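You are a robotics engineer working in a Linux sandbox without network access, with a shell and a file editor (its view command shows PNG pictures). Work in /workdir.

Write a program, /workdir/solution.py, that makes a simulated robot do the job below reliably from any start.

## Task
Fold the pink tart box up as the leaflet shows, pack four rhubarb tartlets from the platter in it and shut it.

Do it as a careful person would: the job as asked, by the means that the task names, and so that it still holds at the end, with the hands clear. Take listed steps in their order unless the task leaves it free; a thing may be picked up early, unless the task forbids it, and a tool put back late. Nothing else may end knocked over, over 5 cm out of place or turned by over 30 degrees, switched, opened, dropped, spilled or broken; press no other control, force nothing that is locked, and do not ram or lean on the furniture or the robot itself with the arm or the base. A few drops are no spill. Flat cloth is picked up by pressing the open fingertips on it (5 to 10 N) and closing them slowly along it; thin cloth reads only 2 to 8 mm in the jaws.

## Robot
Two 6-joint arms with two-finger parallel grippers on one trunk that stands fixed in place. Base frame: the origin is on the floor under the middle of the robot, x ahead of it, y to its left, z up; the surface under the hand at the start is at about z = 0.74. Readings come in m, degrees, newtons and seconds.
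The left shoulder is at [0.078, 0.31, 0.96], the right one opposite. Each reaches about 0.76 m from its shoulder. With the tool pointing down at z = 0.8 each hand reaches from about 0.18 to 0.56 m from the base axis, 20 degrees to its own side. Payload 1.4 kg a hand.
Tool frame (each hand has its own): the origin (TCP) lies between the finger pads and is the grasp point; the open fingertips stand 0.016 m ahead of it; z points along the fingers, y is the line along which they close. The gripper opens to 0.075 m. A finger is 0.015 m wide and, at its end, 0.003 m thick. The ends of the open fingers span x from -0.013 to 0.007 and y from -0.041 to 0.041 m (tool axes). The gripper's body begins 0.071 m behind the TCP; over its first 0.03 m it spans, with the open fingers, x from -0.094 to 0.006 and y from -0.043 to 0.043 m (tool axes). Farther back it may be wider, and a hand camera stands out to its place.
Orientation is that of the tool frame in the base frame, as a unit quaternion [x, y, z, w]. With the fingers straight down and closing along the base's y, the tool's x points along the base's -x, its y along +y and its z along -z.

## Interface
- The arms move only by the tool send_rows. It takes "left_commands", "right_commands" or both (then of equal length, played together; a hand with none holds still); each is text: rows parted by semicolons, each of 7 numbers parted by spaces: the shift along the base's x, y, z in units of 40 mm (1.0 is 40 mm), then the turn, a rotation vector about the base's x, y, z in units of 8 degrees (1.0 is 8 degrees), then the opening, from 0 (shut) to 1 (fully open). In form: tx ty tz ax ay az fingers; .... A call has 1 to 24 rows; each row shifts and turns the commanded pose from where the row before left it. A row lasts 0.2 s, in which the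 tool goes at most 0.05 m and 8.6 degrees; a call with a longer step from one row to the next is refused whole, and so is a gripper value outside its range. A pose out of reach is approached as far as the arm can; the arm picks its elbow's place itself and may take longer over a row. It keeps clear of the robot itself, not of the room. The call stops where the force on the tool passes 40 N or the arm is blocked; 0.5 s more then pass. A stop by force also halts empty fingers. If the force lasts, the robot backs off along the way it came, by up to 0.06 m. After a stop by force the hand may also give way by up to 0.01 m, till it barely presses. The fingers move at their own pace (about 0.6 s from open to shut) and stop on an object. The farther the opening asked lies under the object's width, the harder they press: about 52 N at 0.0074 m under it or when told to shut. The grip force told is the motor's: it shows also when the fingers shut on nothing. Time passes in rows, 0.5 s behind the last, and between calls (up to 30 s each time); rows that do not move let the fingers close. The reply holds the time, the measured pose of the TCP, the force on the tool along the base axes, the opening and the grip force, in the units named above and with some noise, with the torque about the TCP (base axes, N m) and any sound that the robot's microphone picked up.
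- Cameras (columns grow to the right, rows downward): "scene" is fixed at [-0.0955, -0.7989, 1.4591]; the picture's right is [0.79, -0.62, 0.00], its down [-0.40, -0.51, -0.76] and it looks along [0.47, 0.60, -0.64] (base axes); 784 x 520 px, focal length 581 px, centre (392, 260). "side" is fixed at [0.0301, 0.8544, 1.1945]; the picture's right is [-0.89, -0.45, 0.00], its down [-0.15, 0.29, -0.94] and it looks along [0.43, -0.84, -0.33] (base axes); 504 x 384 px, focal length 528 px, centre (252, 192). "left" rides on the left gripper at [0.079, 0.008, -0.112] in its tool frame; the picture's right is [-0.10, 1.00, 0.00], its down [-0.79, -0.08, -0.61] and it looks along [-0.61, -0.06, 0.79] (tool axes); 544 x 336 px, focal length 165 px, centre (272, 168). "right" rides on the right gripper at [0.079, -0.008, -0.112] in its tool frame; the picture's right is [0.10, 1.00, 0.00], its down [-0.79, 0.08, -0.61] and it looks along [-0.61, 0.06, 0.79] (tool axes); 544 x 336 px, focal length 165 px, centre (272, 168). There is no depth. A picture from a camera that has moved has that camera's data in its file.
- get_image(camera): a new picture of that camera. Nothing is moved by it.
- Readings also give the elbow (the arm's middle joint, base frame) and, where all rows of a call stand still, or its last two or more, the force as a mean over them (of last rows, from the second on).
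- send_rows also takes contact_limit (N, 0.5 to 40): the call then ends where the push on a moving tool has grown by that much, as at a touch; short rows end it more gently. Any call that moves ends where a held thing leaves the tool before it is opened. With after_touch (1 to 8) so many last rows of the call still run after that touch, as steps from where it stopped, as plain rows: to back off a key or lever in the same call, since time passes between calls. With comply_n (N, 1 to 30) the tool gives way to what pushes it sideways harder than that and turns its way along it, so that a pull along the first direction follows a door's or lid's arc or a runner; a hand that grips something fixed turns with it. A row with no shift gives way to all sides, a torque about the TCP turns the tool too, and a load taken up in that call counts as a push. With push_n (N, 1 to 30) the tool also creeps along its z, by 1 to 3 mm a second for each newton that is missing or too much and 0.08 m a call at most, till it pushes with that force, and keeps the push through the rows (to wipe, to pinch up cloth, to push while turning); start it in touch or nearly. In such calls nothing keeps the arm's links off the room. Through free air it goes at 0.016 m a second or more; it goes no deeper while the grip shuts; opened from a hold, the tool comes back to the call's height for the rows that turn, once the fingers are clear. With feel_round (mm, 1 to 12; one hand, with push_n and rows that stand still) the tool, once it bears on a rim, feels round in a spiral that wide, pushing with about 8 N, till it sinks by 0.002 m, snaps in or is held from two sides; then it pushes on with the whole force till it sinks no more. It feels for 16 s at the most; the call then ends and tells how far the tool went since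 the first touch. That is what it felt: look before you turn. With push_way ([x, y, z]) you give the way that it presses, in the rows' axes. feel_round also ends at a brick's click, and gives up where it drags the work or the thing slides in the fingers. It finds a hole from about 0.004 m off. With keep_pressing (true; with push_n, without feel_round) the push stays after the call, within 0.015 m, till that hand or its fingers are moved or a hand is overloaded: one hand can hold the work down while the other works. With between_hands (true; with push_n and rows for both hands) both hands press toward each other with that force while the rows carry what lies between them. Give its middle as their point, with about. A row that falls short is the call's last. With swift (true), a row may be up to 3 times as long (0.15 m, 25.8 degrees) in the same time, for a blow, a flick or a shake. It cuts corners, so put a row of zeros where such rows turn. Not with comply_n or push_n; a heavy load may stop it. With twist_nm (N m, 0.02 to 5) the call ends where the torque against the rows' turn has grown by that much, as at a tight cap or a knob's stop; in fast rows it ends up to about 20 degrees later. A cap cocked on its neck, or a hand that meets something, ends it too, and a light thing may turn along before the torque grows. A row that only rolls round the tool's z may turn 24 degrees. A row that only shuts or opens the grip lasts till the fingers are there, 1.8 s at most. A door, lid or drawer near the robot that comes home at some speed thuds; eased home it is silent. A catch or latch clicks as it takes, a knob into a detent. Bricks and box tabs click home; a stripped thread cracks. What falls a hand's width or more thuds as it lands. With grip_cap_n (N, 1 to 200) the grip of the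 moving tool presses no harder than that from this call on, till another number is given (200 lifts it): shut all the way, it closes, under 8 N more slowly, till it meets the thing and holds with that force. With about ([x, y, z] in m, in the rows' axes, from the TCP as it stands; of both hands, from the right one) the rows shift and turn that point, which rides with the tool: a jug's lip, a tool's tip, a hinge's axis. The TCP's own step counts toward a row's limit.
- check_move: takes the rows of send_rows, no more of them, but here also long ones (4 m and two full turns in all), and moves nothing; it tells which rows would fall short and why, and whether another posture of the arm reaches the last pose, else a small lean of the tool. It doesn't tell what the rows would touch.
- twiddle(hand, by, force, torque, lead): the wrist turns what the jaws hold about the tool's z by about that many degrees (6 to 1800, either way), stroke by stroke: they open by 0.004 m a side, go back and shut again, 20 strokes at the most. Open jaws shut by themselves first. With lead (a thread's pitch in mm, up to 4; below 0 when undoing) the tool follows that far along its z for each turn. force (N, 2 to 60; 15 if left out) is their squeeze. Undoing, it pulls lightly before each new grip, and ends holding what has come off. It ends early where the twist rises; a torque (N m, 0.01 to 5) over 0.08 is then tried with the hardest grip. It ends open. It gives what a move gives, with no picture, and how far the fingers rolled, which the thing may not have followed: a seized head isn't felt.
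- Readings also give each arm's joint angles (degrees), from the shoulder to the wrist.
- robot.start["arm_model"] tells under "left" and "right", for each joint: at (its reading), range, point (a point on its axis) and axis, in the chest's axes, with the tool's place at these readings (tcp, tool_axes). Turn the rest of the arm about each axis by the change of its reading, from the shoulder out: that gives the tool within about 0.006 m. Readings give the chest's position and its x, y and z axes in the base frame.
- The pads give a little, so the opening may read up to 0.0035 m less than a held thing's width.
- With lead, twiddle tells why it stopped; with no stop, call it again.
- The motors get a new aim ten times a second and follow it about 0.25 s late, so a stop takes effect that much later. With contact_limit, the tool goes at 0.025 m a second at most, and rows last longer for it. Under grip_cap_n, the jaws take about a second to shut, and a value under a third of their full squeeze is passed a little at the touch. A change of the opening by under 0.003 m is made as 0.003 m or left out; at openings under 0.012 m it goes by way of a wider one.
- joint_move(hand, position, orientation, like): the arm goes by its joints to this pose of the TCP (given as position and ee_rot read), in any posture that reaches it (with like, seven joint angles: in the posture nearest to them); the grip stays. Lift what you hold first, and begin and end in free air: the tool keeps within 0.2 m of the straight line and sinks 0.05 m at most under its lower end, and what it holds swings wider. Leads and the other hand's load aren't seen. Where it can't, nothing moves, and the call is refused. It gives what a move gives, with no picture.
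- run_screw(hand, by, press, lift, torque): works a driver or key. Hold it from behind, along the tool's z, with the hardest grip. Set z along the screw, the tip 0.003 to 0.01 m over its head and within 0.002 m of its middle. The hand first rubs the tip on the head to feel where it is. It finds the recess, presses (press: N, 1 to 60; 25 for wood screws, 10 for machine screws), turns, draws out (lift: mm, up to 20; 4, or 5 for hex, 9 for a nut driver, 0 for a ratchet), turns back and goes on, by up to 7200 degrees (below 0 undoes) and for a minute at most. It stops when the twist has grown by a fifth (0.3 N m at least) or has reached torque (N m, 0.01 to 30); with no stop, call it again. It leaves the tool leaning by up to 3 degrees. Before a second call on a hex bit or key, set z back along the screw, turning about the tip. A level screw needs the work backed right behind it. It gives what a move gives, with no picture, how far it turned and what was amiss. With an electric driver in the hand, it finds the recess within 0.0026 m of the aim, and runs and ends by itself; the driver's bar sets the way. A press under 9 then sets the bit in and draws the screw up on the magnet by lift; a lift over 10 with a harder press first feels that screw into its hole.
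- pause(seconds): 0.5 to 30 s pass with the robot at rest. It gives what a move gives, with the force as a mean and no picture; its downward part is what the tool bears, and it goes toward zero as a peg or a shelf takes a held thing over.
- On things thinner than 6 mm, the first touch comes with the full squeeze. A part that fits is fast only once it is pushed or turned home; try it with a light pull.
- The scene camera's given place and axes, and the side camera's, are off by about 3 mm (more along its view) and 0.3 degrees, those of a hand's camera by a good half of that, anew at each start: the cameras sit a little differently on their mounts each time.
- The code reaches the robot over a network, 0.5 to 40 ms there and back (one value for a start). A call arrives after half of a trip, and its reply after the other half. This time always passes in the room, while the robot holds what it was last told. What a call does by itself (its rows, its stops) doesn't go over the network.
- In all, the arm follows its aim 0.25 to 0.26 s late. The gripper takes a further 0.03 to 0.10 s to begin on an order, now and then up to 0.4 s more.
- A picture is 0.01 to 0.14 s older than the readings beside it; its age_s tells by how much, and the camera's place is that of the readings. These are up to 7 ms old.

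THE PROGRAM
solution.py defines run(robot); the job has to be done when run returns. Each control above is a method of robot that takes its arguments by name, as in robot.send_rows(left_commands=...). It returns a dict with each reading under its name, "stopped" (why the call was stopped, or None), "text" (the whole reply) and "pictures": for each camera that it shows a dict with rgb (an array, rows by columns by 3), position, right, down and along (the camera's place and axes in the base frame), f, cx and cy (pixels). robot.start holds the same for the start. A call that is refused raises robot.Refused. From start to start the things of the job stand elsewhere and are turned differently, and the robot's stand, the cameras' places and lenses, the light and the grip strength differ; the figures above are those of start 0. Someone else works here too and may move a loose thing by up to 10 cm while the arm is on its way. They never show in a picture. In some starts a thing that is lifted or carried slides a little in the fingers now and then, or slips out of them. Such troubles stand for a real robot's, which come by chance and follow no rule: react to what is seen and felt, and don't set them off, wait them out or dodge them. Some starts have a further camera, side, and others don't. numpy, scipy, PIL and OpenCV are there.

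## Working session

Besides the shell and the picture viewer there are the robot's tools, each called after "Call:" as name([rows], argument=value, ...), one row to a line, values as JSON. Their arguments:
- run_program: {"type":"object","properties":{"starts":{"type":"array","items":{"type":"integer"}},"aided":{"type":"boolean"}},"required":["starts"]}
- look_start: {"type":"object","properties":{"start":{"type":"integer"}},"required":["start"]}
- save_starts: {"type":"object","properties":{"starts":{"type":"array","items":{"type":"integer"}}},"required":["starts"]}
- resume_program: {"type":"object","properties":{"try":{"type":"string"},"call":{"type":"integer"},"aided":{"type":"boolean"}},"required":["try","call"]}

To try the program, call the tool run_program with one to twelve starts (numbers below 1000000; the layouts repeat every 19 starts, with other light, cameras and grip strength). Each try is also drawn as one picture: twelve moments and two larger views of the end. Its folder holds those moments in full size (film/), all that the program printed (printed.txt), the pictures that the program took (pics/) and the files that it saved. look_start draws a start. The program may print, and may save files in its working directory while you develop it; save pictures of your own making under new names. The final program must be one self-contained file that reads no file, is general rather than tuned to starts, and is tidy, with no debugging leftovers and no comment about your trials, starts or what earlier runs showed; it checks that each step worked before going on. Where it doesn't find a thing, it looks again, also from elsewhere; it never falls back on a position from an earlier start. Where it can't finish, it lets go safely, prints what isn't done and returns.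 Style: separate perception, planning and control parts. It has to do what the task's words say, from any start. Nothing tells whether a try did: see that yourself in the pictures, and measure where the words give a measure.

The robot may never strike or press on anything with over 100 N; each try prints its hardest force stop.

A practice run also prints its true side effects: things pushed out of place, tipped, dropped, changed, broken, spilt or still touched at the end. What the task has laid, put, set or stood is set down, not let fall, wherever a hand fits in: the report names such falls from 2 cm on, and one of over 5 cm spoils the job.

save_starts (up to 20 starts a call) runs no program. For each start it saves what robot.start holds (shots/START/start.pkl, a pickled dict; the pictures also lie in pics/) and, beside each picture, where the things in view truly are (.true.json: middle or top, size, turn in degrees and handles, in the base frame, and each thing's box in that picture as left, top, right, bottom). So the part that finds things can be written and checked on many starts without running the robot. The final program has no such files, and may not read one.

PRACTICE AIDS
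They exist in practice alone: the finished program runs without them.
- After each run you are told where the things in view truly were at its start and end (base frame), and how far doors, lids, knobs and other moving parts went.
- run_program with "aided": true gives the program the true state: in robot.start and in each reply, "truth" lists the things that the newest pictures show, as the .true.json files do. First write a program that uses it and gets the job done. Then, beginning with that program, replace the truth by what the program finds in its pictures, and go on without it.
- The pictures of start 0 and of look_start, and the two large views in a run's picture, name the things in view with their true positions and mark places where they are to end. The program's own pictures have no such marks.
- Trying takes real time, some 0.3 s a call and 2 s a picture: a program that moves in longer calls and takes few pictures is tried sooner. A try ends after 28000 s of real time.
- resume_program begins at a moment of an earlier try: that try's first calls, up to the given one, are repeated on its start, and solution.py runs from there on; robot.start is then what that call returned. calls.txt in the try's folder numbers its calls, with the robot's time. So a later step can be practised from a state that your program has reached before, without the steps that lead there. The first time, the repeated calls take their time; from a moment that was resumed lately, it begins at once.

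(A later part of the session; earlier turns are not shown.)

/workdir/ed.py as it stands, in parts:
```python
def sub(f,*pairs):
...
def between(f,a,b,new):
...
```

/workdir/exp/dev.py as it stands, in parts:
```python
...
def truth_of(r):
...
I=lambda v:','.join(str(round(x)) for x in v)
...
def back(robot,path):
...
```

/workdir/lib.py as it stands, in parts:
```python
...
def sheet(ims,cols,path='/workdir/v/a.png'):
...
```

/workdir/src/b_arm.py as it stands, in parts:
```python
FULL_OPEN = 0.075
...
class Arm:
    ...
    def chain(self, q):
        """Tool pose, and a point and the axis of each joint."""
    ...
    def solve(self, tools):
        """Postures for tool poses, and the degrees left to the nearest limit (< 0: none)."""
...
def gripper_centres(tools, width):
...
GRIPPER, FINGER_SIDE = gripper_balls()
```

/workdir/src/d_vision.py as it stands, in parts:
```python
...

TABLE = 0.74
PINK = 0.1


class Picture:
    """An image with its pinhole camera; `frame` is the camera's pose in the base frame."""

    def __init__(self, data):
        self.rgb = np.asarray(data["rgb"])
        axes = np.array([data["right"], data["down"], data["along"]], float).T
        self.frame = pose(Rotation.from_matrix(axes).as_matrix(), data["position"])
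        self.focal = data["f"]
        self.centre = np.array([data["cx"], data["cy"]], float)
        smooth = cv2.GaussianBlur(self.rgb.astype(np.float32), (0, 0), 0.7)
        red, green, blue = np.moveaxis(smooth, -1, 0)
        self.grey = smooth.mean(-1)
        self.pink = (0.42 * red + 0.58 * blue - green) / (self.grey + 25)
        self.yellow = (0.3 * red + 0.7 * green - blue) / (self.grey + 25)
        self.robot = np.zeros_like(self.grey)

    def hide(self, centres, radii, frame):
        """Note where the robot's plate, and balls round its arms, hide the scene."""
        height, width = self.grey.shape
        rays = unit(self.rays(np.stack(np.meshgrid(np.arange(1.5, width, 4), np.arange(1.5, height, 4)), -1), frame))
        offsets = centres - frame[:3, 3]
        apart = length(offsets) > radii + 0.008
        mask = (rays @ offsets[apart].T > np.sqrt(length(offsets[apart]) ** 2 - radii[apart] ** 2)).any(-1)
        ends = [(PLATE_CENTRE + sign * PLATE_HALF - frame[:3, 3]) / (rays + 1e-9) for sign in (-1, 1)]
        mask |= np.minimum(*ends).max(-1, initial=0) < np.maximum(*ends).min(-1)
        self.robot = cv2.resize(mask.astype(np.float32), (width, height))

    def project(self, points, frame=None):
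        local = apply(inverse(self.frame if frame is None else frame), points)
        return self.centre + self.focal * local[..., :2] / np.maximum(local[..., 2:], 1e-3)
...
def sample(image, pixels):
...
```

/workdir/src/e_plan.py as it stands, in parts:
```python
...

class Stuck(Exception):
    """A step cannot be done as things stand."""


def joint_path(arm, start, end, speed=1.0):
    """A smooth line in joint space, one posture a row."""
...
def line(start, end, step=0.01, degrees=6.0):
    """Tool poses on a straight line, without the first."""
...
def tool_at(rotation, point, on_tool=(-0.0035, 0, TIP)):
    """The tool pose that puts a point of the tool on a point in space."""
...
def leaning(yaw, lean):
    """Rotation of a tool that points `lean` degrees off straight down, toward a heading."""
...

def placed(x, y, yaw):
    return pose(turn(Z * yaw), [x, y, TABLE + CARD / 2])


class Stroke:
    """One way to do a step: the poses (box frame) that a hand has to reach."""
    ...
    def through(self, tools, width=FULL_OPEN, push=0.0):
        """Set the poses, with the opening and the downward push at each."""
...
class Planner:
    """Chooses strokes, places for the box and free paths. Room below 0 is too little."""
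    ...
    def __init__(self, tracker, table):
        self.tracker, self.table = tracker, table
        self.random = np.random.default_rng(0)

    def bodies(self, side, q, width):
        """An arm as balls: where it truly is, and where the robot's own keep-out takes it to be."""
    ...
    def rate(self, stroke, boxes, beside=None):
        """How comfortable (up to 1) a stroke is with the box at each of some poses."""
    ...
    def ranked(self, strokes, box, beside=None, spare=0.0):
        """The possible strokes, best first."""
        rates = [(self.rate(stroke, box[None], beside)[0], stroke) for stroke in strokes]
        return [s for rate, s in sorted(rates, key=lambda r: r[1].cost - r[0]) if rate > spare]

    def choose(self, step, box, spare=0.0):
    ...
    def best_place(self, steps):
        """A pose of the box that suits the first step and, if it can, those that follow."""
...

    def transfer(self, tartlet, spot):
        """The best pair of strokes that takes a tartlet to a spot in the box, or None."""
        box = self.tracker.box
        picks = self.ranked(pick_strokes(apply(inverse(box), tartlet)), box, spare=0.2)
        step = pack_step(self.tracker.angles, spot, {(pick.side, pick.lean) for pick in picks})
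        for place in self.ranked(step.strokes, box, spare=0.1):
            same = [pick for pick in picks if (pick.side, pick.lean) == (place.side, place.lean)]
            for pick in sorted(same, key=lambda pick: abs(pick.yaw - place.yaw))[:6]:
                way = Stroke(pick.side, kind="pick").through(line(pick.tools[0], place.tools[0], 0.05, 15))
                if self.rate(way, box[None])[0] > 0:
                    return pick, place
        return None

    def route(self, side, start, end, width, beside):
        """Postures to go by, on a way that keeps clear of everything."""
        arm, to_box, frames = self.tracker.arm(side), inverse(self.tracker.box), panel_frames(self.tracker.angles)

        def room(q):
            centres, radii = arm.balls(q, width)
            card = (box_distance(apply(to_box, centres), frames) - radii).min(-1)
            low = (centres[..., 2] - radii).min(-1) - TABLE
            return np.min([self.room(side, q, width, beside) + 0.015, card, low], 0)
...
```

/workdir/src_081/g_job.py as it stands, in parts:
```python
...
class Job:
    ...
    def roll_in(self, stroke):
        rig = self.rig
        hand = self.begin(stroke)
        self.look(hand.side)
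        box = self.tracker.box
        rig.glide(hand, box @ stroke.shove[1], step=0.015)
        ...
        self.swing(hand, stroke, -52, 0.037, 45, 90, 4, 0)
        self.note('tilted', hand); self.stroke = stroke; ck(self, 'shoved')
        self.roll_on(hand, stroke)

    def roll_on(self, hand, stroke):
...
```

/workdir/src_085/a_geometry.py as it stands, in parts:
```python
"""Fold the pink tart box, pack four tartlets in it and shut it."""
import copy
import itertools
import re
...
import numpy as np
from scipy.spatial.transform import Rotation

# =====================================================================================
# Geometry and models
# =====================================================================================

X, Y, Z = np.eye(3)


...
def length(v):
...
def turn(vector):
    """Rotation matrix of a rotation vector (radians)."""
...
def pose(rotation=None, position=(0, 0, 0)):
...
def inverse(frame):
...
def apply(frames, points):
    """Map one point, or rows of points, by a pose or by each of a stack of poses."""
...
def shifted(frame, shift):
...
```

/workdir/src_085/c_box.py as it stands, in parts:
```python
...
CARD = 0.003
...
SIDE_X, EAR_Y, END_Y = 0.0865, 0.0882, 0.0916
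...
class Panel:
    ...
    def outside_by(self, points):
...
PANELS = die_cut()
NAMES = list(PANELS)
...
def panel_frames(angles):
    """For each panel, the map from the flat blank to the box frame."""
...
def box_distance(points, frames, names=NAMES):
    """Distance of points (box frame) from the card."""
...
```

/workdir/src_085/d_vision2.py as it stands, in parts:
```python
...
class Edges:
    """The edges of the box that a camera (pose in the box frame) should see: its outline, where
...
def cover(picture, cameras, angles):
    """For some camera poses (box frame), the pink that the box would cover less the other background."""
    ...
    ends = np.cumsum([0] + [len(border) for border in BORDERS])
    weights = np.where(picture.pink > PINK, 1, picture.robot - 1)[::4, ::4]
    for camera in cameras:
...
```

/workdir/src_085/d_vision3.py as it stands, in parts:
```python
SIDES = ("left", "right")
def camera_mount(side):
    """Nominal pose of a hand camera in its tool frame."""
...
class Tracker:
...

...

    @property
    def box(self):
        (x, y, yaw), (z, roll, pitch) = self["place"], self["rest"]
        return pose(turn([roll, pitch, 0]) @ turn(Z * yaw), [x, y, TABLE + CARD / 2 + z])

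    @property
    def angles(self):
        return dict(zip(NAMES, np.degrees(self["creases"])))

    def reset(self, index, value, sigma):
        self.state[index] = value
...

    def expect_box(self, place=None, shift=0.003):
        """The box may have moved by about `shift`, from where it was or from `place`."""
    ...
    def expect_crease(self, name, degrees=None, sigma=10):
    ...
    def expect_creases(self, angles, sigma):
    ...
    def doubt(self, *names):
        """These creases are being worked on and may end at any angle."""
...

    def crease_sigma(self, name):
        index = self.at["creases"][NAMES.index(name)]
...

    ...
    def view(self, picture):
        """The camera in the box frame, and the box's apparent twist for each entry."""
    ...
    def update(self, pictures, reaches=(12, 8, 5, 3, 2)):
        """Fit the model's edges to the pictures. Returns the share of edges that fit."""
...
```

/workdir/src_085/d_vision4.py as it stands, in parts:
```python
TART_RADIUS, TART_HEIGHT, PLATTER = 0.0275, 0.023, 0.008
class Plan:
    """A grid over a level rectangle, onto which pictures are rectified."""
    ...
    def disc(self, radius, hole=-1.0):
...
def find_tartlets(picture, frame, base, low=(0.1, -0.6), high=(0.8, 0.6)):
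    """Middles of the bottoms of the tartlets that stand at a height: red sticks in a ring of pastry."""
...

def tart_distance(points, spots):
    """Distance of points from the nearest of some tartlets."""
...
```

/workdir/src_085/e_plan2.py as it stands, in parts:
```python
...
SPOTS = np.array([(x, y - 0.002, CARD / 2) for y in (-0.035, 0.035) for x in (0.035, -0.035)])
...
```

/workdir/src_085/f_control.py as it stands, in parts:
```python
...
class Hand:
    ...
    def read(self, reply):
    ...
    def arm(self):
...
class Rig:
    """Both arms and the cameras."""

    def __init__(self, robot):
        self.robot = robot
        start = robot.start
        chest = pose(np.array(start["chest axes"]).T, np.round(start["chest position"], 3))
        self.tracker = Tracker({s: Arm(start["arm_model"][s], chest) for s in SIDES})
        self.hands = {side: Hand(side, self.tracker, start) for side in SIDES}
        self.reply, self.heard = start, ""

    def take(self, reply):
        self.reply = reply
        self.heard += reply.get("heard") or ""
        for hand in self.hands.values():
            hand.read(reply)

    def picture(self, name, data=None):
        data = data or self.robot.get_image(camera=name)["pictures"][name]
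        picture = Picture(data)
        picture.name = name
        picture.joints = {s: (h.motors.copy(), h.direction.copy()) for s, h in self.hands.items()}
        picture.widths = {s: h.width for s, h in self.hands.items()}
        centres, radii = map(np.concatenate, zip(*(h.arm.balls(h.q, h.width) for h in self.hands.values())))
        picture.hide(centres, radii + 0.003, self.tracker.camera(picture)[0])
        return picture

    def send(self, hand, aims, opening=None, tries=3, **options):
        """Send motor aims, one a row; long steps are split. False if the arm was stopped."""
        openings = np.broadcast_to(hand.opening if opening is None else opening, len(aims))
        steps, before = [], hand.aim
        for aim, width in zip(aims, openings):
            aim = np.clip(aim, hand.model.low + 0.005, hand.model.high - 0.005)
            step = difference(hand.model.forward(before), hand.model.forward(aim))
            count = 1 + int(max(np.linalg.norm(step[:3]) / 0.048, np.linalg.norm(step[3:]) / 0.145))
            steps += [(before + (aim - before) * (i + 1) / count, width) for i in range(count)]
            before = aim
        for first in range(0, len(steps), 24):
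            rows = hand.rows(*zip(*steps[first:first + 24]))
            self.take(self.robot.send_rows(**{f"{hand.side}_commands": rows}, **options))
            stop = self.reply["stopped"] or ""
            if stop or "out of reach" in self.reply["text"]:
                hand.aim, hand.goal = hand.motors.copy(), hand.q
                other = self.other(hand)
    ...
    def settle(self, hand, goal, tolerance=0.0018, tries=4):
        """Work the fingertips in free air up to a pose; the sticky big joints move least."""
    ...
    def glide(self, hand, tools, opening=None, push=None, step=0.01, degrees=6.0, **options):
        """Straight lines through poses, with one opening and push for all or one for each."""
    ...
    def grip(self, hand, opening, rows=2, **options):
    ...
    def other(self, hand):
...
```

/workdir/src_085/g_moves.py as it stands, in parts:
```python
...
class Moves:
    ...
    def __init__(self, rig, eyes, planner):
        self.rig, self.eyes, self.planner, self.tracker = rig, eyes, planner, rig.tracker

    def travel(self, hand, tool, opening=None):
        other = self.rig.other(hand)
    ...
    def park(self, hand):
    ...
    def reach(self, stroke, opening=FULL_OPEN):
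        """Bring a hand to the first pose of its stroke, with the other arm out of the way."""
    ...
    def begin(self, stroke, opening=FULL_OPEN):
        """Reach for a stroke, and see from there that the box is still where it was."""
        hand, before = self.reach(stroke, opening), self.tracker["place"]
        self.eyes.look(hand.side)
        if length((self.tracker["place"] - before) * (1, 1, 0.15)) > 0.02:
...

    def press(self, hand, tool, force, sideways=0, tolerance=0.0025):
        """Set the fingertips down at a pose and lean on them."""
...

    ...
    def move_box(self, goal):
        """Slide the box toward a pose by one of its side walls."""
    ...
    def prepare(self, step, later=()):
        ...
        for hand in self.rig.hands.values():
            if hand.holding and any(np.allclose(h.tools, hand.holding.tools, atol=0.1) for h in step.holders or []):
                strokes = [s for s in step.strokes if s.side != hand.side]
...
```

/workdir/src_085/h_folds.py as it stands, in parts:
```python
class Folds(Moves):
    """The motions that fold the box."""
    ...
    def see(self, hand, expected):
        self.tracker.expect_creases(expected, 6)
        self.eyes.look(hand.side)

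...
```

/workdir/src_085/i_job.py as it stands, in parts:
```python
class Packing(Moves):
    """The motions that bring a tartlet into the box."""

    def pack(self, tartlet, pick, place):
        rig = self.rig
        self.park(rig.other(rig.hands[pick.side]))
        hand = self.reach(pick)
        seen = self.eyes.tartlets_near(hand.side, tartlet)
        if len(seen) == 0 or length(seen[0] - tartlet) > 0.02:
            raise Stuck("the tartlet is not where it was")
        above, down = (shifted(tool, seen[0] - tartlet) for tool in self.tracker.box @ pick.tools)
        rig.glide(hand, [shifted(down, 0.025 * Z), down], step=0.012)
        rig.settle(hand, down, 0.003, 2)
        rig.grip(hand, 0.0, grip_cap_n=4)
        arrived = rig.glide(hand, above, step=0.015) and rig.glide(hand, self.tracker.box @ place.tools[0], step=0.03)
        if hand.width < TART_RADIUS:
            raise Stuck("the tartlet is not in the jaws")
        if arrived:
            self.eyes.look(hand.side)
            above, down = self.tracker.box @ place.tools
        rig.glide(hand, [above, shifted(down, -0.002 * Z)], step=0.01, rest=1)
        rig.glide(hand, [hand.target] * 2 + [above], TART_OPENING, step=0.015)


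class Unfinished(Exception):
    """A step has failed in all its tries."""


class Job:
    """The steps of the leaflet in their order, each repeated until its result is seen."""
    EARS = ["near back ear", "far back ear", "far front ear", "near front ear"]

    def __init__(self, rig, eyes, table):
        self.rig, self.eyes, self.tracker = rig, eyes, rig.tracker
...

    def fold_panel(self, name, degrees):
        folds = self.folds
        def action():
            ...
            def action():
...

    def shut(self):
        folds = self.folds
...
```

View /workdir/v/a.png

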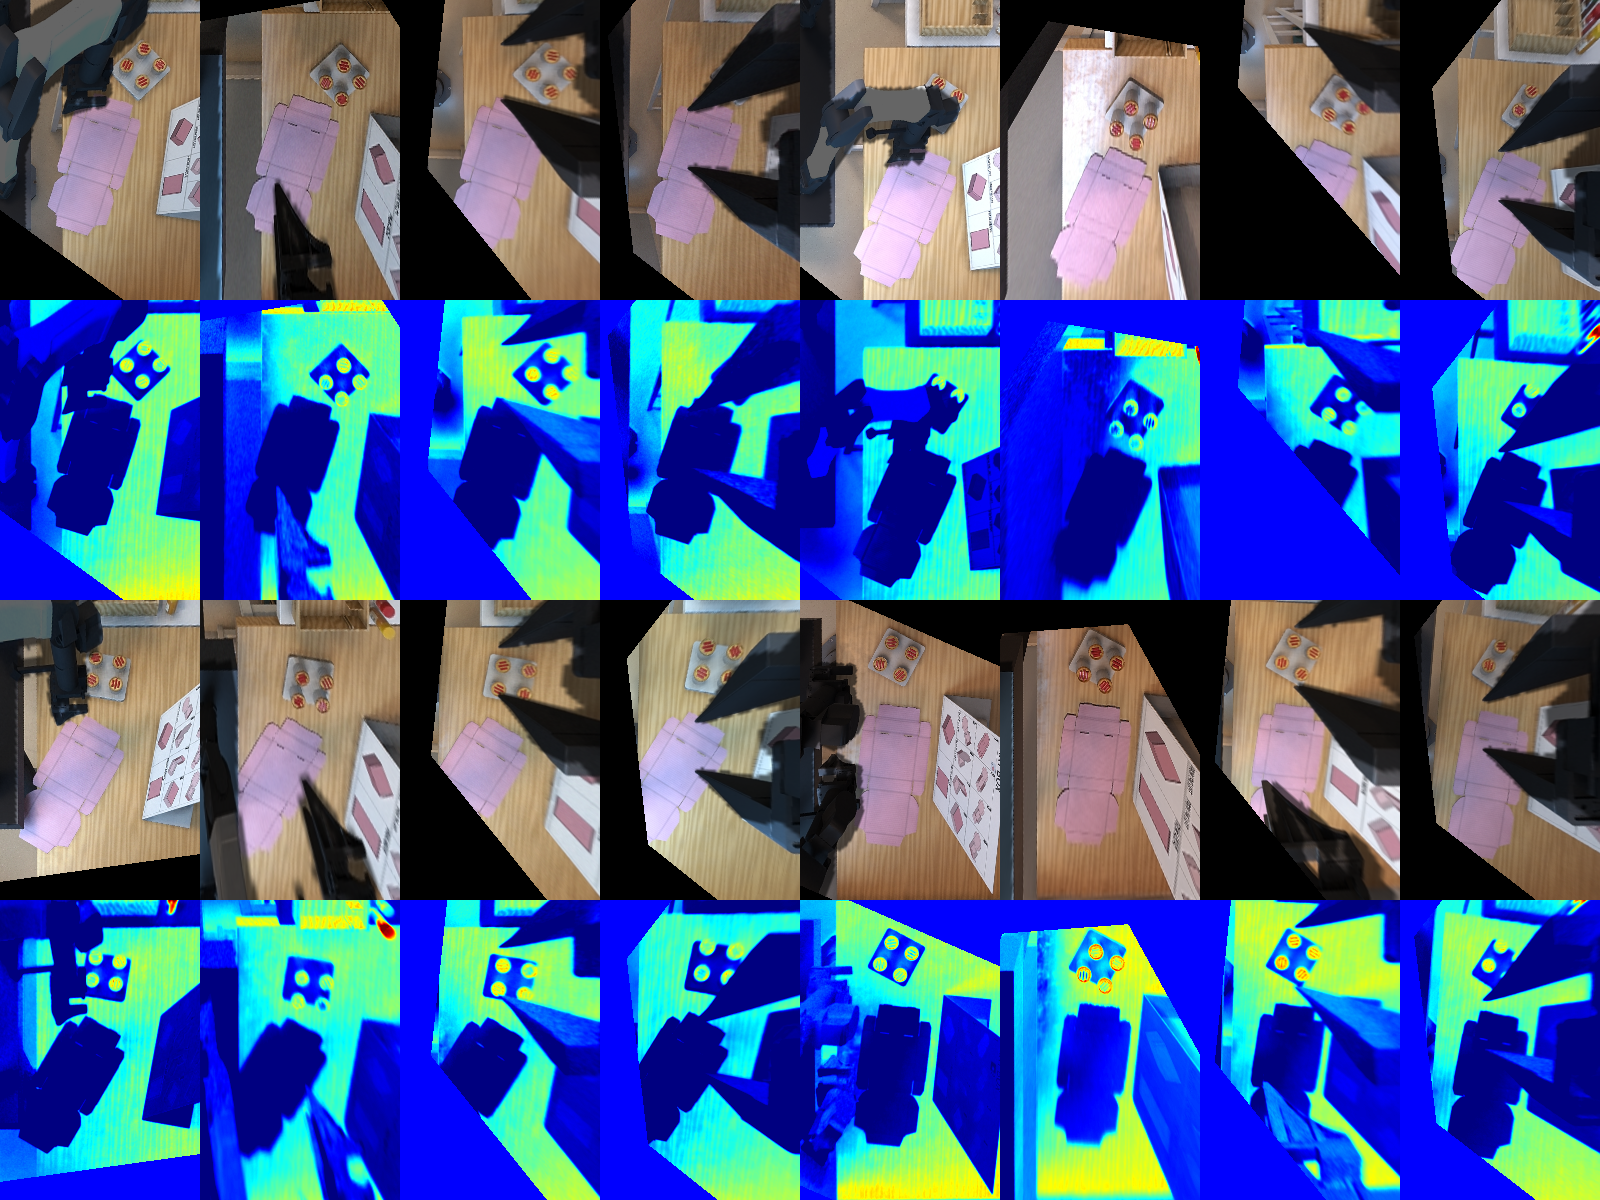

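```bash
cd /workdir && cat > src/d_vision5.py <<'E'
def find_blank(views):
    """The place (x, y, yaw) at which the flat blank covers the most pink in some (picture, camera) views."""
    plan, patch = Plan((0, -0.8), (0.9, 0.6), 0.005), Plan((-0.38, -0.38), (0.381, 0.381), 0.005)
    votes = 0
    for picture, frame in views:
        pixels, shown = plan.pixels(picture, frame, TABLE + CARD)
        votes += shown * sample(picture.card, pixels) * (0.3 if picture.name in SIDES else 1)
    points = np.dstack([patch.points, np.zeros(patch.points.shape[:2])])
    blank = np.any([panel.outside_by(points) < 0 for panel in PANELS.values()], 0).astype(np.float32)
    found = []
    for yaw in range(-180, 180, 3):
        turned = cv2.warpAffine(blank, cv2.getRotationMatrix2D([len(blank) // 2] * 2, -yaw, 1), blank.shape)
        score = cv2.filter2D(votes, -1, turned, borderType=cv2.BORDER_CONSTANT)
        found.append((score.max(), *plan.points.reshape(-1, 2)[score.argmax()], np.radians(yaw)))
    return max(found)[1:]


class Table:
    """The table's near edge, the platter, and a map of what stands beyond the box (the leaflet)."""
    PLAN = Plan((0.1, -0.7), (0.85, 0.4), 0.004)
    LEAN = 0.35

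    def __init__(self):
        self.edge, self.platter = 0.0, np.zeros((0, 2))
        self.clearance = np.ones(self.PLAN.points.shape[:2])

    def survey(self, views, box):
        """Bare wood is yellower than all else; it begins with a step at the table's edge."""
        plan, standing, steps = self.PLAN, 0, 0
        x, y = np.moveaxis(plan.points, -1, 0)
        for picture, frame in views:
            pixels, shown = plan.pixels(picture, frame, TABLE)
            yellow, grey = sample(picture.yellow, pixels), sample(picture.grey, pixels)
            shown &= (sample(picture.card, pixels) < -0.99) & (grey > 0.25 * np.percentile(picture.grey, 80))
            shown = cv2.erode(shown.astype(np.uint8), plan.disc(0.009)) > 0
            if shown.any():
                wood = np.percentile(yellow[shown], 80)
                standing += shown * np.where(yellow < 0.45 * wood, 1, -1)
                step = np.clip((np.roll(yellow, -2, 1) - np.roll(yellow, 2, 1)) / wood, -0.3, 0.3)
                steps += (step * shown).sum(0)
        self.edge = x[0, np.argmax(steps * (x[0] < box[0] - SIDE_X))]
        standing = (standing > 0) & (x > box[0] + SIDE_X) & (y < self.platter[:, 1].min(initial=1.0))
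        for tartlet in self.platter:
            standing &= length(plan.points - tartlet) > 0.075
        standing = cv2.morphologyEx(standing.astype(np.uint8), cv2.MORPH_OPEN, plan.disc(0.009))
        self.clearance = cv2.distanceTransform(1 - standing, cv2.DIST_L2, 5) * plan.step

    def distance(self, points):
        """Distance of points from the platter and the leaflet, which leans back."""
        height = points[..., 2] - TABLE
        cells = (points[..., :2] - self.LEAN * height[..., None] * X[:2] - self.PLAN.low) / self.PLAN.step
        cells = np.clip(np.round(cells).astype(int), 0, np.array(self.clearance.shape[::-1]) - 1)
        beside = length(points[..., None, :2] - self.platter).min(-1, initial=1.0) - 0.058
        return np.minimum(np.hypot(self.clearance[cells[..., 1], cells[..., 0]], np.maximum(height - 0.28, 0)),
                          np.hypot(np.maximum(beside, 0), np.maximum(height - PLATTER - TART_HEIGHT, 0)))

    def support(self, points):
        return points[..., 0] - self.edge


E
cat > src/f_eyes.py <<'E'
class Eyes:
    """Takes pictures and keeps the estimates of the box up to date."""
    GOOD = 0.55  # the share of edges that fit when the box is seen well

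    def __init__(self, rig):
        self.rig, self.tracker = rig, rig.tracker
        self.fixed = [name for name in ("scene", "side") if name in rig.robot.start["pictures"]]

    def pictures(self, names):
        return [self.rig.picture(name) for name in names]

    def views(self, pictures):
        return [(picture, self.tracker.camera(picture)[0]) for picture in pictures]

    def find_blank(self, pictures):
        """Find the flat blank with the fixed cameras, whose places are well known."""
        self.tracker.expect_box(find_blank(self.views(pictures)), 0.02)
        return self.tracker.update([p for p in pictures if p.name in self.fixed]) > self.GOOD

    def calibrate(self, picture):
        """A first fit for a hand's camera, which may look some degrees off its reading."""
        tracker, prior = self.tracker, self.tracker.belief
        wrist = tracker.at[picture.name, "zero"][3:]
        guesses = np.radians(list(itertools.product(np.arange(-8, 8.1), (-3, -1.5, 0, 1.5, 3), (-4, 0, 4))))
        cameras = []
        for guess in guesses:
            tracker.state[wrist] = guess
            cameras.append(tracker.view(picture)[0])
        tracker.state[wrist] = guesses[cover(picture, cameras, tracker.angles).argmax()]
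        if tracker.update([picture], (20, 14, 9, 6, 4, 3, 2)) > self.GOOD:
            return True
        tracker.belief = prior
        return False

    def fit(self, pictures):
        """Fit the box to pictures, trying all angles for the creases in doubt. Returns how well it fits."""
        tracker, prior = self.tracker, self.tracker.belief
        doubtful = [name for name in NAMES[1:] if tracker.crease_sigma(name) > 5]
        tracker.expect_creases({name: None for name in doubtful}, 6)
        share = tracker.update(pictures)
        angles, cameras = tracker.angles, [tracker.view(picture)[0] for picture in pictures]
        better = {}
        for name in doubtful:
            trials = [angles[name], *np.arange(-12, 125, 4.0)]
            support = [sum(Edges(picture, camera, {**angles, **better, name: degrees}).support()
                           for picture, camera in zip(pictures, cameras)) for degrees in trials]
            if max(support) > support[0] + 8:
                better[name] = trials[np.argmax(support)]
        if better:
            tracker.belief = prior
            tracker.expect_creases({**{name: angles[name] for name in doubtful}, **better}, 3)
            share = tracker.update(pictures)
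        return share

    def search(self, pictures):
        """Places near the last known one at which the box covers the pink best, best first."""
        tracker = self.tracker
        shifts = np.arange(-0.12, 0.121, 0.015)
        places = tracker["place"] + np.array(list(itertools.product(shifts, shifts, np.radians(range(-32, 33, 8)))))
        backs = np.array([inverse(placed(*place)) for place in places])
        scores = sum(cover(picture, backs @ frame, tracker.angles) for picture, frame in self.views(pictures))
        for _ in range(4):
            best = places[scores.argmax()]
            scores[length((places - best) * (1, 1, 0.12)) < 0.022] = -np.inf
            yield best

    def look(self, *names):
        """See the box with some cameras, or else with all, wherever it has got to."""
        tracker = self.tracker
        tracker.loosen()
        prior, pictures = tracker.belief, self.pictures(names)
        if self.fit(pictures) > self.GOOD:
            return
        pictures += self.pictures([name for name in (*SIDES, *self.fixed) if name not in names])
        results = []
        for place in itertools.chain([None], self.search(pictures)):
            tracker.belief = prior
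            tracker.expect_box(place, 0.008)
            results.append((self.fit(pictures), tracker.belief))
            if results[-1][0] > self.GOOD:
                break
        share, tracker.belief = max(results, key=lambda result: result[0])
        if share < 0.4:
            tracker.belief = prior
            raise Stuck("the box is not seen clearly")

    def tartlets_near(self, name, near, span=0.15):
        """The tartlets that a new picture shows round a spot, nearest first."""
        found = find_tartlets(*self.views(self.pictures([name]))[0], near[2], near - span, near + span)
        return found[np.argsort(length(found - near))]

    def tartlets(self, pictures):
        """The tartlets on which at least two pictures agree, the best seen first."""
        seen = np.vstack([find_tartlets(*view, TABLE + PLATTER) for view in self.views(pictures)])
        found = []
        while len(seen) and len(found) < 4:
            same = length(seen[:, None] - seen) < 0.018
            group = same[same.sum(1).argmax()]
            if group.sum() < 2:
                break
            found.append(np.median(seen[group], 0))
            seen = seen[length(seen - found[-1]) > 0.045]
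        return np.reshape(found, (-1, 3))


E
git mv 2>/dev/null; mv src/f_eyes.py src/d_vision6.py
python3 - <<'E'
exec(open('ed.py').read())
sub('src/e_plan.py',('''class Stuck(Exception):
    """A step cannot be done as things stand."""


''',''),('''def placed(x, y, yaw):
    return pose(turn(Z * yaw), [x, y, TABLE + CARD / 2])


''',''))
sub('src/a_geometry.py',('''from scipy.spatial.transform import Rotation

''','''from scipy.spatial.transform import Rotation


class Stuck(Exception):
    """A step cannot be done as things stand."""


'''))
sub('src/d_vision.py',('''TABLE = 0.74
PINK = 0.1

''','''TABLE = 0.74
PINK = 0.1


def placed(x, y, yaw):
    """The pose of the box at a place on the table."""
    return pose(turn(Z * yaw), [x, y, TABLE + CARD / 2])

'''),("        self.robot = np.zeros_like(self.grey)\n","        self.robot = self.card = None\n"),
("(width, height))\n\n    def project","(width, height))\n        self.card = np.where(self.pink > PINK, 1, self.robot - 1)\n\n    def project"),
('''hide the scene."""''','''hide the scene.
        `card` is then 1 on the card, -1 off it and 0 where the robot is in the way."""'''))
sub('src/d_vision2.py',("np.where(picture.pink > PINK, 1, picture.robot - 1)[::4, ::4]","picture.card[::4, ::4]"))
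sub('src/d_vision3.py',('''    @property
    def box(self):''','''    @property
    def belief(self):
        return self.state.copy(), self.covariance.copy()

    @belief.setter
    def belief(self, value):
        self.state, self.covariance = (part.copy() for part in value)

    @property
    def box(self):'''),('''    def crease_sigma(''','''    def loosen(self):
        """Handling shifts the box and bends its creases a little."""
        self.expect_box(shift=0.004)
        for name, degrees in self.angles.items():
            if name != "floor" and self.crease_sigma(name) < 5:
                self.expect_crease(name, degrees, 3 if abs(degrees) > 10 else 1)

    def crease_sigma('''))
E
cat > t33.py <<'E'
exec(open('lib.py').read())
ims=[]
class Rb: pass
for s in range(20):
    Rb.start=st=pickle.load(open(f'shots/{s}/start.pkl','rb')); rig=Rig(Rb); eyes=Eyes(rig); tr=rig.tracker; t=time.time()
    b=truth_of({'truth':json.load(open(f'shots/{s}/pics/000_scene.true.json'))['things']})[0]
    ps=[rig.picture(n,st['pictures'][n]) for n in ('left','right','scene','side')[:3+s%2]]
    ok=eyes.find_blank(ps); e=I(np.r_[(np.array(b[:2])-tr['place'][:2])*1e3,b[3]-np.degrees(tr['place'][2])])
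    c=[eyes.calibrate(p) for p in ps[:2]]
    T=eyes.tartlets(ps); tb=Table(); tb.platter=T[:,:2]; tb.survey(eyes.views(ps),tr['place'])
    print(s,ok,e,c,I(np.degrees(tr['left','zero'])),I(np.degrees(tr['right','zero'])),len(T),round(tb.edge,3),round(time.time()-t,1))
    p,fr=eyes.views(ps)[2]; px,sh=tb.PLAN.pixels(p,fr,TABLE); a=sample(p.rgb,px)*sh[...,None]; a[tb.clearance==0,1]=255; a[:,int((tb.edge-.1)/.004+.5)]=(255,0,0)
    for t in T: cv2.circle(a,tuple(((t[:2]-tb.PLAN.low)/.004).astype(int)),14,(0,0,255),1)
    ims.append(a[::-1])
sheet(ims,7)
E
python3 t33.py
```

```text
0 True 6,1,0 [True, True] 0,0,0,-2,-1,0 0,0,0,1,-2,3 4 0.156 1.4
1 True 4,0,0 [True, True] 0,0,0,-2,1,2 0,0,0,-3,-1,1 4 0.184 1.6
2 True -1,-3,-1 [True, True] 0,0,0,1,0,1 0,0,0,0,0,-2 4 0.148 1.4
3 True -4,-6,0 [True, True] 0,0,0,1,1,-1 0,0,0,-2,-2,-1 4 0.288 1.5
4 True 7,-2,0 [True, True] 0,0,0,-1,0,-2 0,0,0,-1,-3,-3 3 0.188 1.4
5 True 1,6,0 [True, True] 0,0,0,-1,0,0 0,0,0,0,1,1 4 0.144 1.5
6 True 2,3,0 [True, True] 0,0,0,2,2,2 0,0,0,-1,0,-1 2 0.232 1.4
7 True 0,-3,0 [True, True] 0,0,0,2,0,-3 0,0,0,-1,0,4 4 0.24 1.6
8 True 4,3,0 [True, True] 0,0,0,0,-2,-3 0,-1,0,-4,-1,2 3 0.204 1.4
9 True 0,1,-1 [True, True] 0,0,0,0,2,1 0,0,0,-1,1,3 4 0.156 1.5
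10 True -3,2,0 [True, True] 0,0,0,1,-1,-3 0,0,0,-3,-1,0 0 0.296 1.4
11 True 1,4,0 [True, True] 0,0,0,1,0,3 0,0,0,2,1,-1 4 0.144 1.6
12 True -2,-9,0 [True, True] 0,0,0,1,1,-2 0,0,0,0,-1,0 4 0.24 1.5
13 True 4,-1,0 [True, True] 0,0,0,0,1,1 0,0,0,1,-1,-3 4 0.2 1.6
14 True 2,2,-1 [True, True] 0,0,0,1,0,1 0,0,0,1,1,-1 4 0.2 1.4
15 True 3,-3,0 [True, True] 0,0,0,-1,-1,0 0,0,0,0,-2,0 3 0.196 1.5
16 True 0,-1,1 [True, True] 0,0,0,5,0,2 0,0,0,-3,0,0 4 0.196 1.4
17 True -1,0,0 [True, True] 0,0,0,-1,1,4 0,0,0,-2,0,2 4 0.156 1.6
18 True -2,-6,0 [True, True] 0,0,0,-2,0,2 0,0,0,-3,-1,-5 3 0.2 1.4
19 True 2,-9,0 [True, True] 0,0,0,-3,-1,0 0,0,0,1,-3,4 4 0.136 1.6
```

View /workdir/v/a.png

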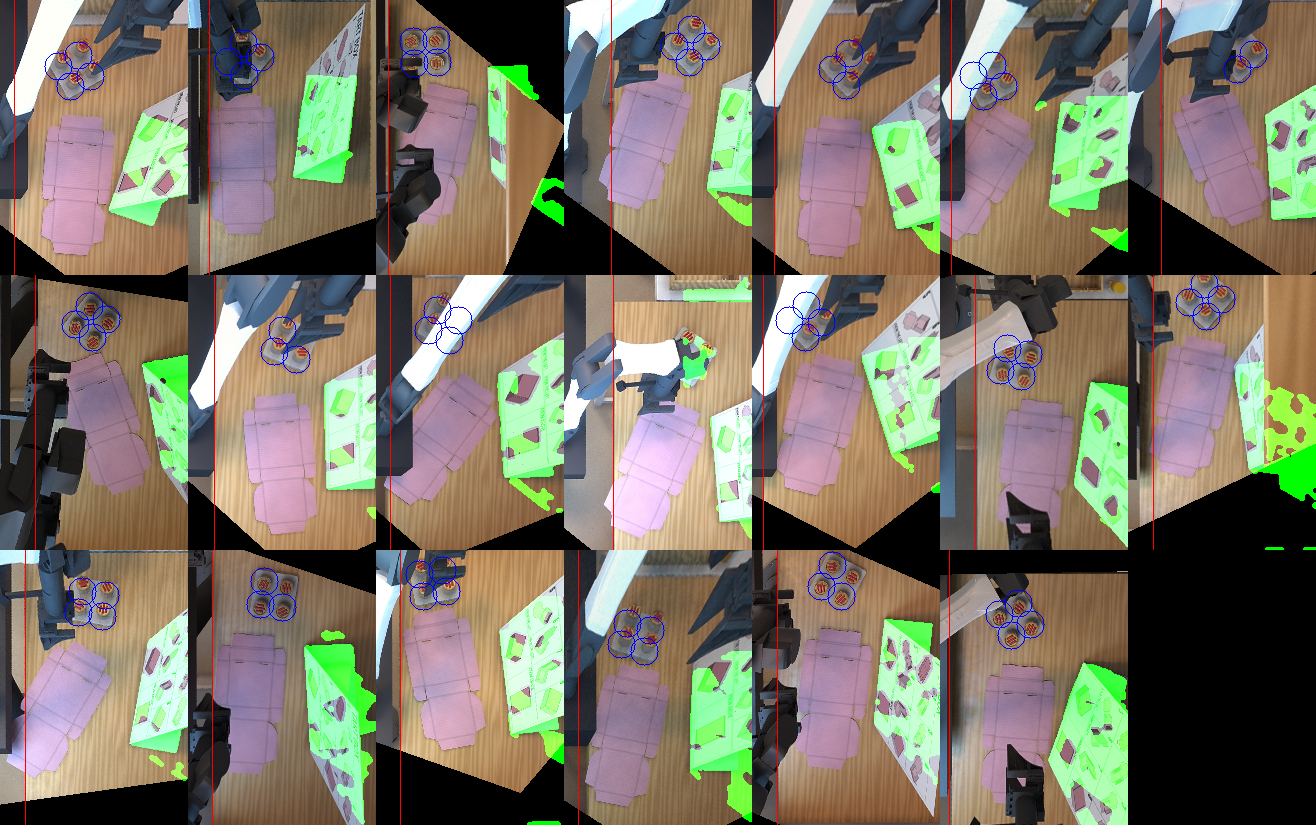

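```bash
cd /workdir && python3 - <<'E'
exec(open('ed.py').read())
sub('src/d_vision5.py',('''        self.clearance = cv2.distanceTransform(1 - standing, cv2.DIST_L2, 5) * plan.step
''','''        _, labels, stats, _ = cv2.connectedComponentsWithStats(standing)
        standing *= stats[labels, cv2.CC_STAT_AREA] * plan.step ** 2 > 0.005
        self.clearance = cv2.distanceTransform(1 - standing, cv2.DIST_L2, 5) * plan.step
'''))
sub('src/e_plan.py',('''        self.random = np.random.default_rng(0)
''','''        self.random = np.random.default_rng(0)
        self.failed = []
'''),('''        """The possible strokes, best first."""
        rates = [(self.rate(stroke, box[None], beside)[0], stroke) for stroke in strokes]
        return [s for rate, s in sorted(rates, key=lambda r: r[1].cost - r[0]) if rate > spare]
''','''        """The possible strokes, best first; those that have failed count as worse."""
        rates = {stroke: self.rate(stroke, box[None], beside)[0] for stroke in strokes}
        return sorted((stroke for stroke in strokes if rates[stroke] > spare),
                      key=lambda s: s.cost - rates[s] + 0.3 * sum(map(s.is_like, self.failed)))
'''),('''        return self


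class Step:''','''        return self

    def is_like(self, other):
        return self.side == other.side and np.allclose(self.tools[-1], other.tools[-1], atol=0.1)


class Step:'''))
between('src/e_plan.py','    def transfer(','    def route(','''    def transfer(self, picks, step):
        """The best pair of strokes that takes a tartlet up and sets it down in the box, or None."""
        box = self.tracker.box
        for place in self.ranked(step.strokes, box, spare=0.1):
            same = [pick for pick in picks if (pick.side, pick.lean) == (place.side, place.lean)]
            for pick in sorted(same, key=lambda pick: abs(pick.yaw - place.yaw))[:6]:
                way = Stroke(pick.side, kind="pick").through(line(pick.tools[0], place.tools[0], 0.05, 15))
                if self.rate(way, box[None])[0] > 0:
                    return pick, place
        return None

''')
between('src/e_plan2.py','LEANS = ',None,'''GRASPS = list(itertools.product(SIDES, (0, 12, 24, 34, 44)))
TART_OPENING, CARRY_HEIGHT = 0.065, 0.068


def tart_step(angles, spot, others, opening, grasps=GRASPS):
    """Bring the pads to the rim of a tartlet on a spot (box frame), with some hands and leans."""
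    strokes, frames = [], panel_frames(angles)
    for (side, lean), yaw in itertools.product(grasps, range(-180, 180, 15)):
        down = tool_at(leaning(yaw, lean), spot + 0.021 * Z, (-0.003, 0, 0.005))
        centres = gripper_centres(down, opening)
        room = np.minimum(box_distance(centres, frames, NAMES[1:]), tart_distance(centres, others))
        room = (room - GRIPPER[:, 3]).min()
        if room > 0.002:
            stroke = Stroke(side, lean / 100 - 60 * min(room, 0.008), kind="pick", yaw=yaw, lean=lean)
            strokes.append(stroke.through([shifted(down, (CARRY_HEIGHT - spot[2]) * Z), down], opening))
    return Step(angles, strokes)


def lookout_step(angles, spot, sides=SIDES):
    """Hold a hand's camera so that it sees a spot (box frame) past the fingers."""
    strokes = []
    for side, yaw, lean, distance in itertools.product(sides, range(-180, 180, 20), (0, 20, 40), (0.3, 0.4)):
        rotation = leaning(yaw, lean)
        tool = tool_at(rotation, spot - distance * leaning(yaw, lean + 15)[:, 2], camera_mount(side)[:3, 3])
        room = (box_distance(gripper_centres(tool, FULL_OPEN), panel_frames(angles)) - GRIPPER[:, 3]).min()
        if room > 0.05:
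            strokes.append(Stroke(side, lean / 100 + 3 * distance).through([tool]))
    return Step(angles, strokes)


''')
sub('src/g_moves.py',('''        self.rig, self.eyes, self.planner, self.tracker = rig, eyes, planner, rig.tracker
''','''        self.rig, self.eyes, self.planner, self.tracker = rig, eyes, planner, rig.tracker
        self.stroke = None
'''),('''        hand, before = self.reach(stroke, opening), self.tracker["place"]
''','''        self.stroke = stroke
        hand, before = self.reach(stroke, opening), self.tracker["place"]
'''),('''    def press(self''','''    def lookouts(self, spot, sides=SIDES):
        """The strokes from which a hand can look at a spot on the table, best first."""
        box = self.tracker.box
        step = lookout_step(self.tracker.angles, apply(inverse(box), (*spot[:2], TABLE)), sides)
        return self.planner.ranked(step.strokes, box, spare=0.5)

    def press(self'''),("any(np.allclose(h.tools, hand.holding.tools, atol=0.1) for h in step.holders or [])","any(map(hand.holding.is_like, step.holders or []))"))
sub('src/h_folds.py',('''        self.tracker.expect_creases(expected, 6)
        self.eyes.look(hand.side)''','''        """See whether the creases that a hand has worked on have come to rest as expected."""
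        self.tracker.expect_creases(expected, 6)
        self.eyes.look(hand.side, *self.eyes.fixed)'''))
between('src/i_job.py','class Packing','class Unfinished','''class Packing(Moves):
    """The motions that bring a tartlet into the box."""

    def pack(self, tartlet, spot, pick, place):
        """Take a tartlet (base frame) to a spot in the box. Returns where it then stands in the box."""
        rig, tracker, self.stroke = self.rig, self.tracker, place
        self.park(rig.other(rig.hands[pick.side]))
        hand = self.reach(pick)
        seen = self.eyes.tartlets_near(hand.side, tartlet)
        if len(seen) == 0 or length(seen[0] - tartlet) > 0.02:
            raise Stuck("the tartlet is not where it was")
        above, down = (shifted(tool, seen[0] - tartlet) for tool in tracker.box @ pick.tools)
        rig.glide(hand, [shifted(down, 0.025 * Z), down], step=0.012)
        rig.settle(hand, down, 0.003, 2)
        rig.grip(hand, 0.0, grip_cap_n=4)
        for tool, step in ((above, 0.015), (tracker.box @ place.tools[0], 0.03)):
            rig.glide(hand, tool, step=step)
            if hand.width < 0.015:
                raise Stuck("the tartlet is not in the jaws")
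        with contextlib.suppress(Stuck):
            self.eyes.look(hand.side)
            above, down = tracker.box @ place.tools
        rig.glide(hand, [above, shifted(down, -0.002 * Z)], step=0.01, rest=1)
        rig.glide(hand, [hand.target] * 2 + [above], TART_OPENING, step=0.015)
        seen = apply(inverse(tracker.box), self.eyes.tartlets_near(hand.side, apply(tracker.box, spot)))
        if len(seen) == 0 or length(seen[0] - spot) > ON_SPOT:
            raise Stuck("the tartlet is not in its place")
        return seen[0]


''')
sub('src/a_geometry.py',("import copy\n","import contextlib\nimport copy\n"))
sub('src/e_plan2.py',("GRASPS = ","ON_SPOT = 0.015\nGRASPS = "))
between('src/i_job.py','    def __init__(self, rig, eyes, table)','    def fold_panel','''    def __init__(self, robot):
        self.rig = rig = Rig(robot)
        self.eyes, self.tracker, self.table = Eyes(rig), rig.tracker, Table()
        self.planner = Planner(self.tracker, self.table)
        self.folds, self.packing = Folds(rig, self.eyes, self.planner), Packing(rig, self.eyes, self.planner)
        self.loose, self.packed = [], {}

    @property
    def angles(self):
        return self.tracker.angles

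    def attempt(self, what, action):
        try:
            action()
            return True
        except (Stuck, self.rig.robot.Refused) as reason:
            print(f"{what}: {reason}")
            return False

    def achieve(self, what, done, action, tries=5):
        for _ in range(tries):
            if done():
                return
            self.folds.stroke = self.packing.stroke = None
            if not self.attempt(what, action):
                self.attempt("backing off", self.folds.withdraw)
                self.attempt("looking again", self.look_again)
            if not done():
                self.planner.failed += filter(None, [self.folds.stroke, self.packing.stroke])
        if not done():
            raise Unfinished(what)

    def look_again(self):
        """Look at the whole box with all cameras, one hand's from above."""
        for stroke in self.folds.lookouts(self.tracker["place"])[:1]:
            self.folds.park(self.rig.other(self.rig.hands[stroke.side]))
            self.folds.reach(stroke)
        self.eyes.look(*SIDES, *self.eyes.fixed)

    def survey(self):
        """Find the blank and what is round it, and learn from it how the arms truly stand."""
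        rig, eyes, folds, tracker = self.rig, self.eyes, self.folds, self.tracker
        for hand in rig.hands.values():
            folds.park(hand)
        pictures = eyes.pictures([*SIDES, *eyes.fixed])
        eyes.find_blank(pictures)
        pictures = pictures[2:]
        for side in reversed(SIDES):
            strokes, seen = folds.lookouts(tracker["place"], [side])[:12], 0
            while strokes and seen < 2:
                hand = folds.reach(strokes.pop(0))
                picture = rig.picture(side)
                if tracker.update([picture]) > eyes.GOOD if seen else eyes.calibrate(picture):
                    pictures, seen = [*pictures, rig.masked(picture)], seen + 1
                strokes.sort(key=lambda s: -length(hand.arm.solve(tracker.box @ s.tools[0])[0] - hand.q))
            if not seen:
                raise Stuck(f"the {side} camera does not show the blank")
            folds.park(rig.hands[side])
        pictures += eyes.pictures(SIDES)
        self.table.platter = eyes.tartlets(pictures)[:, :2]
        self.table.survey(eyes.views(pictures), tracker["place"])

''')
s=open('src/i_job.py').read().rstrip()+'\n'
i=s.index('    def shut(self)')
s=s[:i]+'''    def take_stock(self):
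        """See which tartlets are in their places in the box, and where the others are."""
        eyes, packing, pictures = self.eyes, self.packing, []
        for stroke in packing.lookouts(self.tracker["place"])[:1]:
            pictures += eyes.pictures([packing.reach(stroke).side])
        box = self.tracker.box
        inside = [t for view in eyes.views(pictures) for t in find_tartlets(*view, TABLE + CARD) if in_box(box, t)]
        for stroke in packing.lookouts(np.vstack([self.table.platter, apply(box, 0.3 * Y)[:2]]).mean(0))[:2]:
            pictures += eyes.pictures([packing.reach(stroke).side])
        outside = [t for t in eyes.tartlets(pictures + eyes.pictures(eyes.fixed)) if not in_box(box, t)]
        self.packed, self.loose = {}, sorted(outside, key=lambda tartlet: -tartlet[0])
        for tartlet in inside:
            spot = apply(inverse(box), tartlet)
            if length(SPOTS - spot).min() < ON_SPOT:
                self.packed[length(SPOTS - spot).argmin()] = spot
            else:
                self.loose.insert(0, tartlet)
        if len(outside) == len(SPOTS):
            self.table.platter = np.array(outside)[:, :2]

    def pack_one(self):
        planner, tracker = self.planner, self.tracker
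        if not self.loose:
            self.take_stock()
        free = [index for index in range(len(SPOTS)) if index not in self.packed]
        if not free or not self.loose:
            return
        (tartlet, *rest), self.loose = self.loose, []
        packed = np.reshape(list(self.packed.values()), (-1, 3))
        for _ in range(3):
            spot, *others = apply(inverse(tracker.box), [tartlet, *rest])
            picks = tart_step(self.angles, spot, np.vstack([packed, *others]), FULL_OPEN).strokes
            picks = planner.ranked(picks, tracker.box, spare=0.1)
            steps = [tart_step(self.angles, SPOTS[index], np.delete(SPOTS, index, 0), TART_OPENING,
                               sorted({(pick.side, pick.lean) for pick in picks})) for index in free]
            strokes = planner.transfer(picks, steps[0])
            if strokes:
                self.packed[free[0]] = self.packing.pack(tartlet, SPOTS[free[0]], *strokes)
                self.loose = rest
                return
            self.packing.move_box(planner.best_place(steps))

    def pack(self):
        for count in range(1, len(SPOTS) + 1):
            self.achieve(f"packing tartlet {count}", lambda: len(self.packed) >= count, self.pack_one)

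'''+s[i:]+'''
    def leave(self):
        self.attempt("letting go", self.folds.withdraw)
        for hand in self.rig.hands.values():
            self.attempt("clearing the hands", lambda: self.folds.park(hand))

    def carry_out(self):
        if not any(self.attempt("finding the box", self.survey) for _ in range(3)):
            raise Unfinished("finding the box")
        for step in (self.fold_sides, self.fold_ears, self.fold_front, self.fold_lid, self.fold_back, self.pack, self.shut):
            step()


def run(robot):
    job = Job(robot)
    try:
        job.carry_out()
        print("The box is folded, packed and shut.")
    except Unfinished as step:
        print(f"Not done: {step}, and the steps after it.")
    job.leave()


'''
open('src/i_job.py','w').write(s)
sub('src/d_vision4.py',('def tart_distance','''def in_box(box, point):
    return (np.abs(apply(inverse(box), point)[:2]) < (SIDE_X, END_Y)).all()


def tart_distance'''))
sub('src/f_control.py',('''        picture.widths = {s: h.width for s, h in self.hands.items()}
        centres''','''        picture.widths = {s: h.width for s, h in self.hands.items()}
        return self.masked(picture)

    def masked(self, picture):
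        """Mark the robot, as it stands now, in a picture."""
        centres'''))
E
cat runs/085_start16/pics/513_left.json; head -c 600 runs/085_start16/calls.txt; tail -c 700 runs/085_start16/calls.txt
```

```text
{"position": [0.1914, 0.1095, 0.924], "right": [-0.0723, 0.8783, -0.4727], "down": [0.6473, 0.4019, 0.6478], "along": [0.7588, -0.2591, -0.5975], "f": 165.3, "cx": 272.0, "cy": 168.0, "age_s": 0.04}1 0.1 s get_image
2 0.1 s get_image
3 4.2 s send_rows
4 4.2 s get_image
5 6.2 s send_rows
6 7.1 s send_rows
7 8.1 s send_rows
8 9.0 s send_rows
9 10.1 s send_rows
10 12.1 s send_rows
11 15.6 s send_rows
12 16.9 s send_rows
13 19.5 s send_rows
14 22.1 s send_rows
15 23.4 s send_rows
16 25.7 s send_rows
17 25.8 s get_image
18 30.3 s send_rows
19 34.0 s send_rows
20 34.1 s get_image
21 37.1 s send_rows
22 39.6 s send_rows
23 42.4 s send_rows
24 46.4 s pause
25 49.4 s send_rows
26 51.5 s send_rows
27 51.5 s get_image
28 55.6 s send_rows
29 59.2 s send_rows
30 59.2 s get_image
31 61.5 s send_rows
3467 896.1 s send_rows
468 896.1 s get_image
469 898.3 s send_rows
470 901.4 s send_rows
471 901.5 s get_image
472 904.1 s send_rows
473 906.2 s send_rows
474 906.2 s get_image
475 907.5 s send_rows
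476 907.5 s get_image
477 909.5 s send_rows
478 909.5 s get_image
479 911.2 s send_rows
480 911.3 s get_image
481 913.0 s send_rows
482 913.0 s get_image
483 914.4 s send_rows
484 914.4 s get_image
485 915.8 s send_rows
486 915.8 s get_image
487 918.1 s send_rows
488 918.2 s get_image
489 919.9 s send_rows
490 919.9 s get_image
491 921.8 s send_rows
492 921.8 s get_image
493 923.2 s send_rows
494 925.1 s send_rows
495 927.2 s send_rows
496 927.3 s get_image
497 932.9 s pause
498 932.9 s get_image
```

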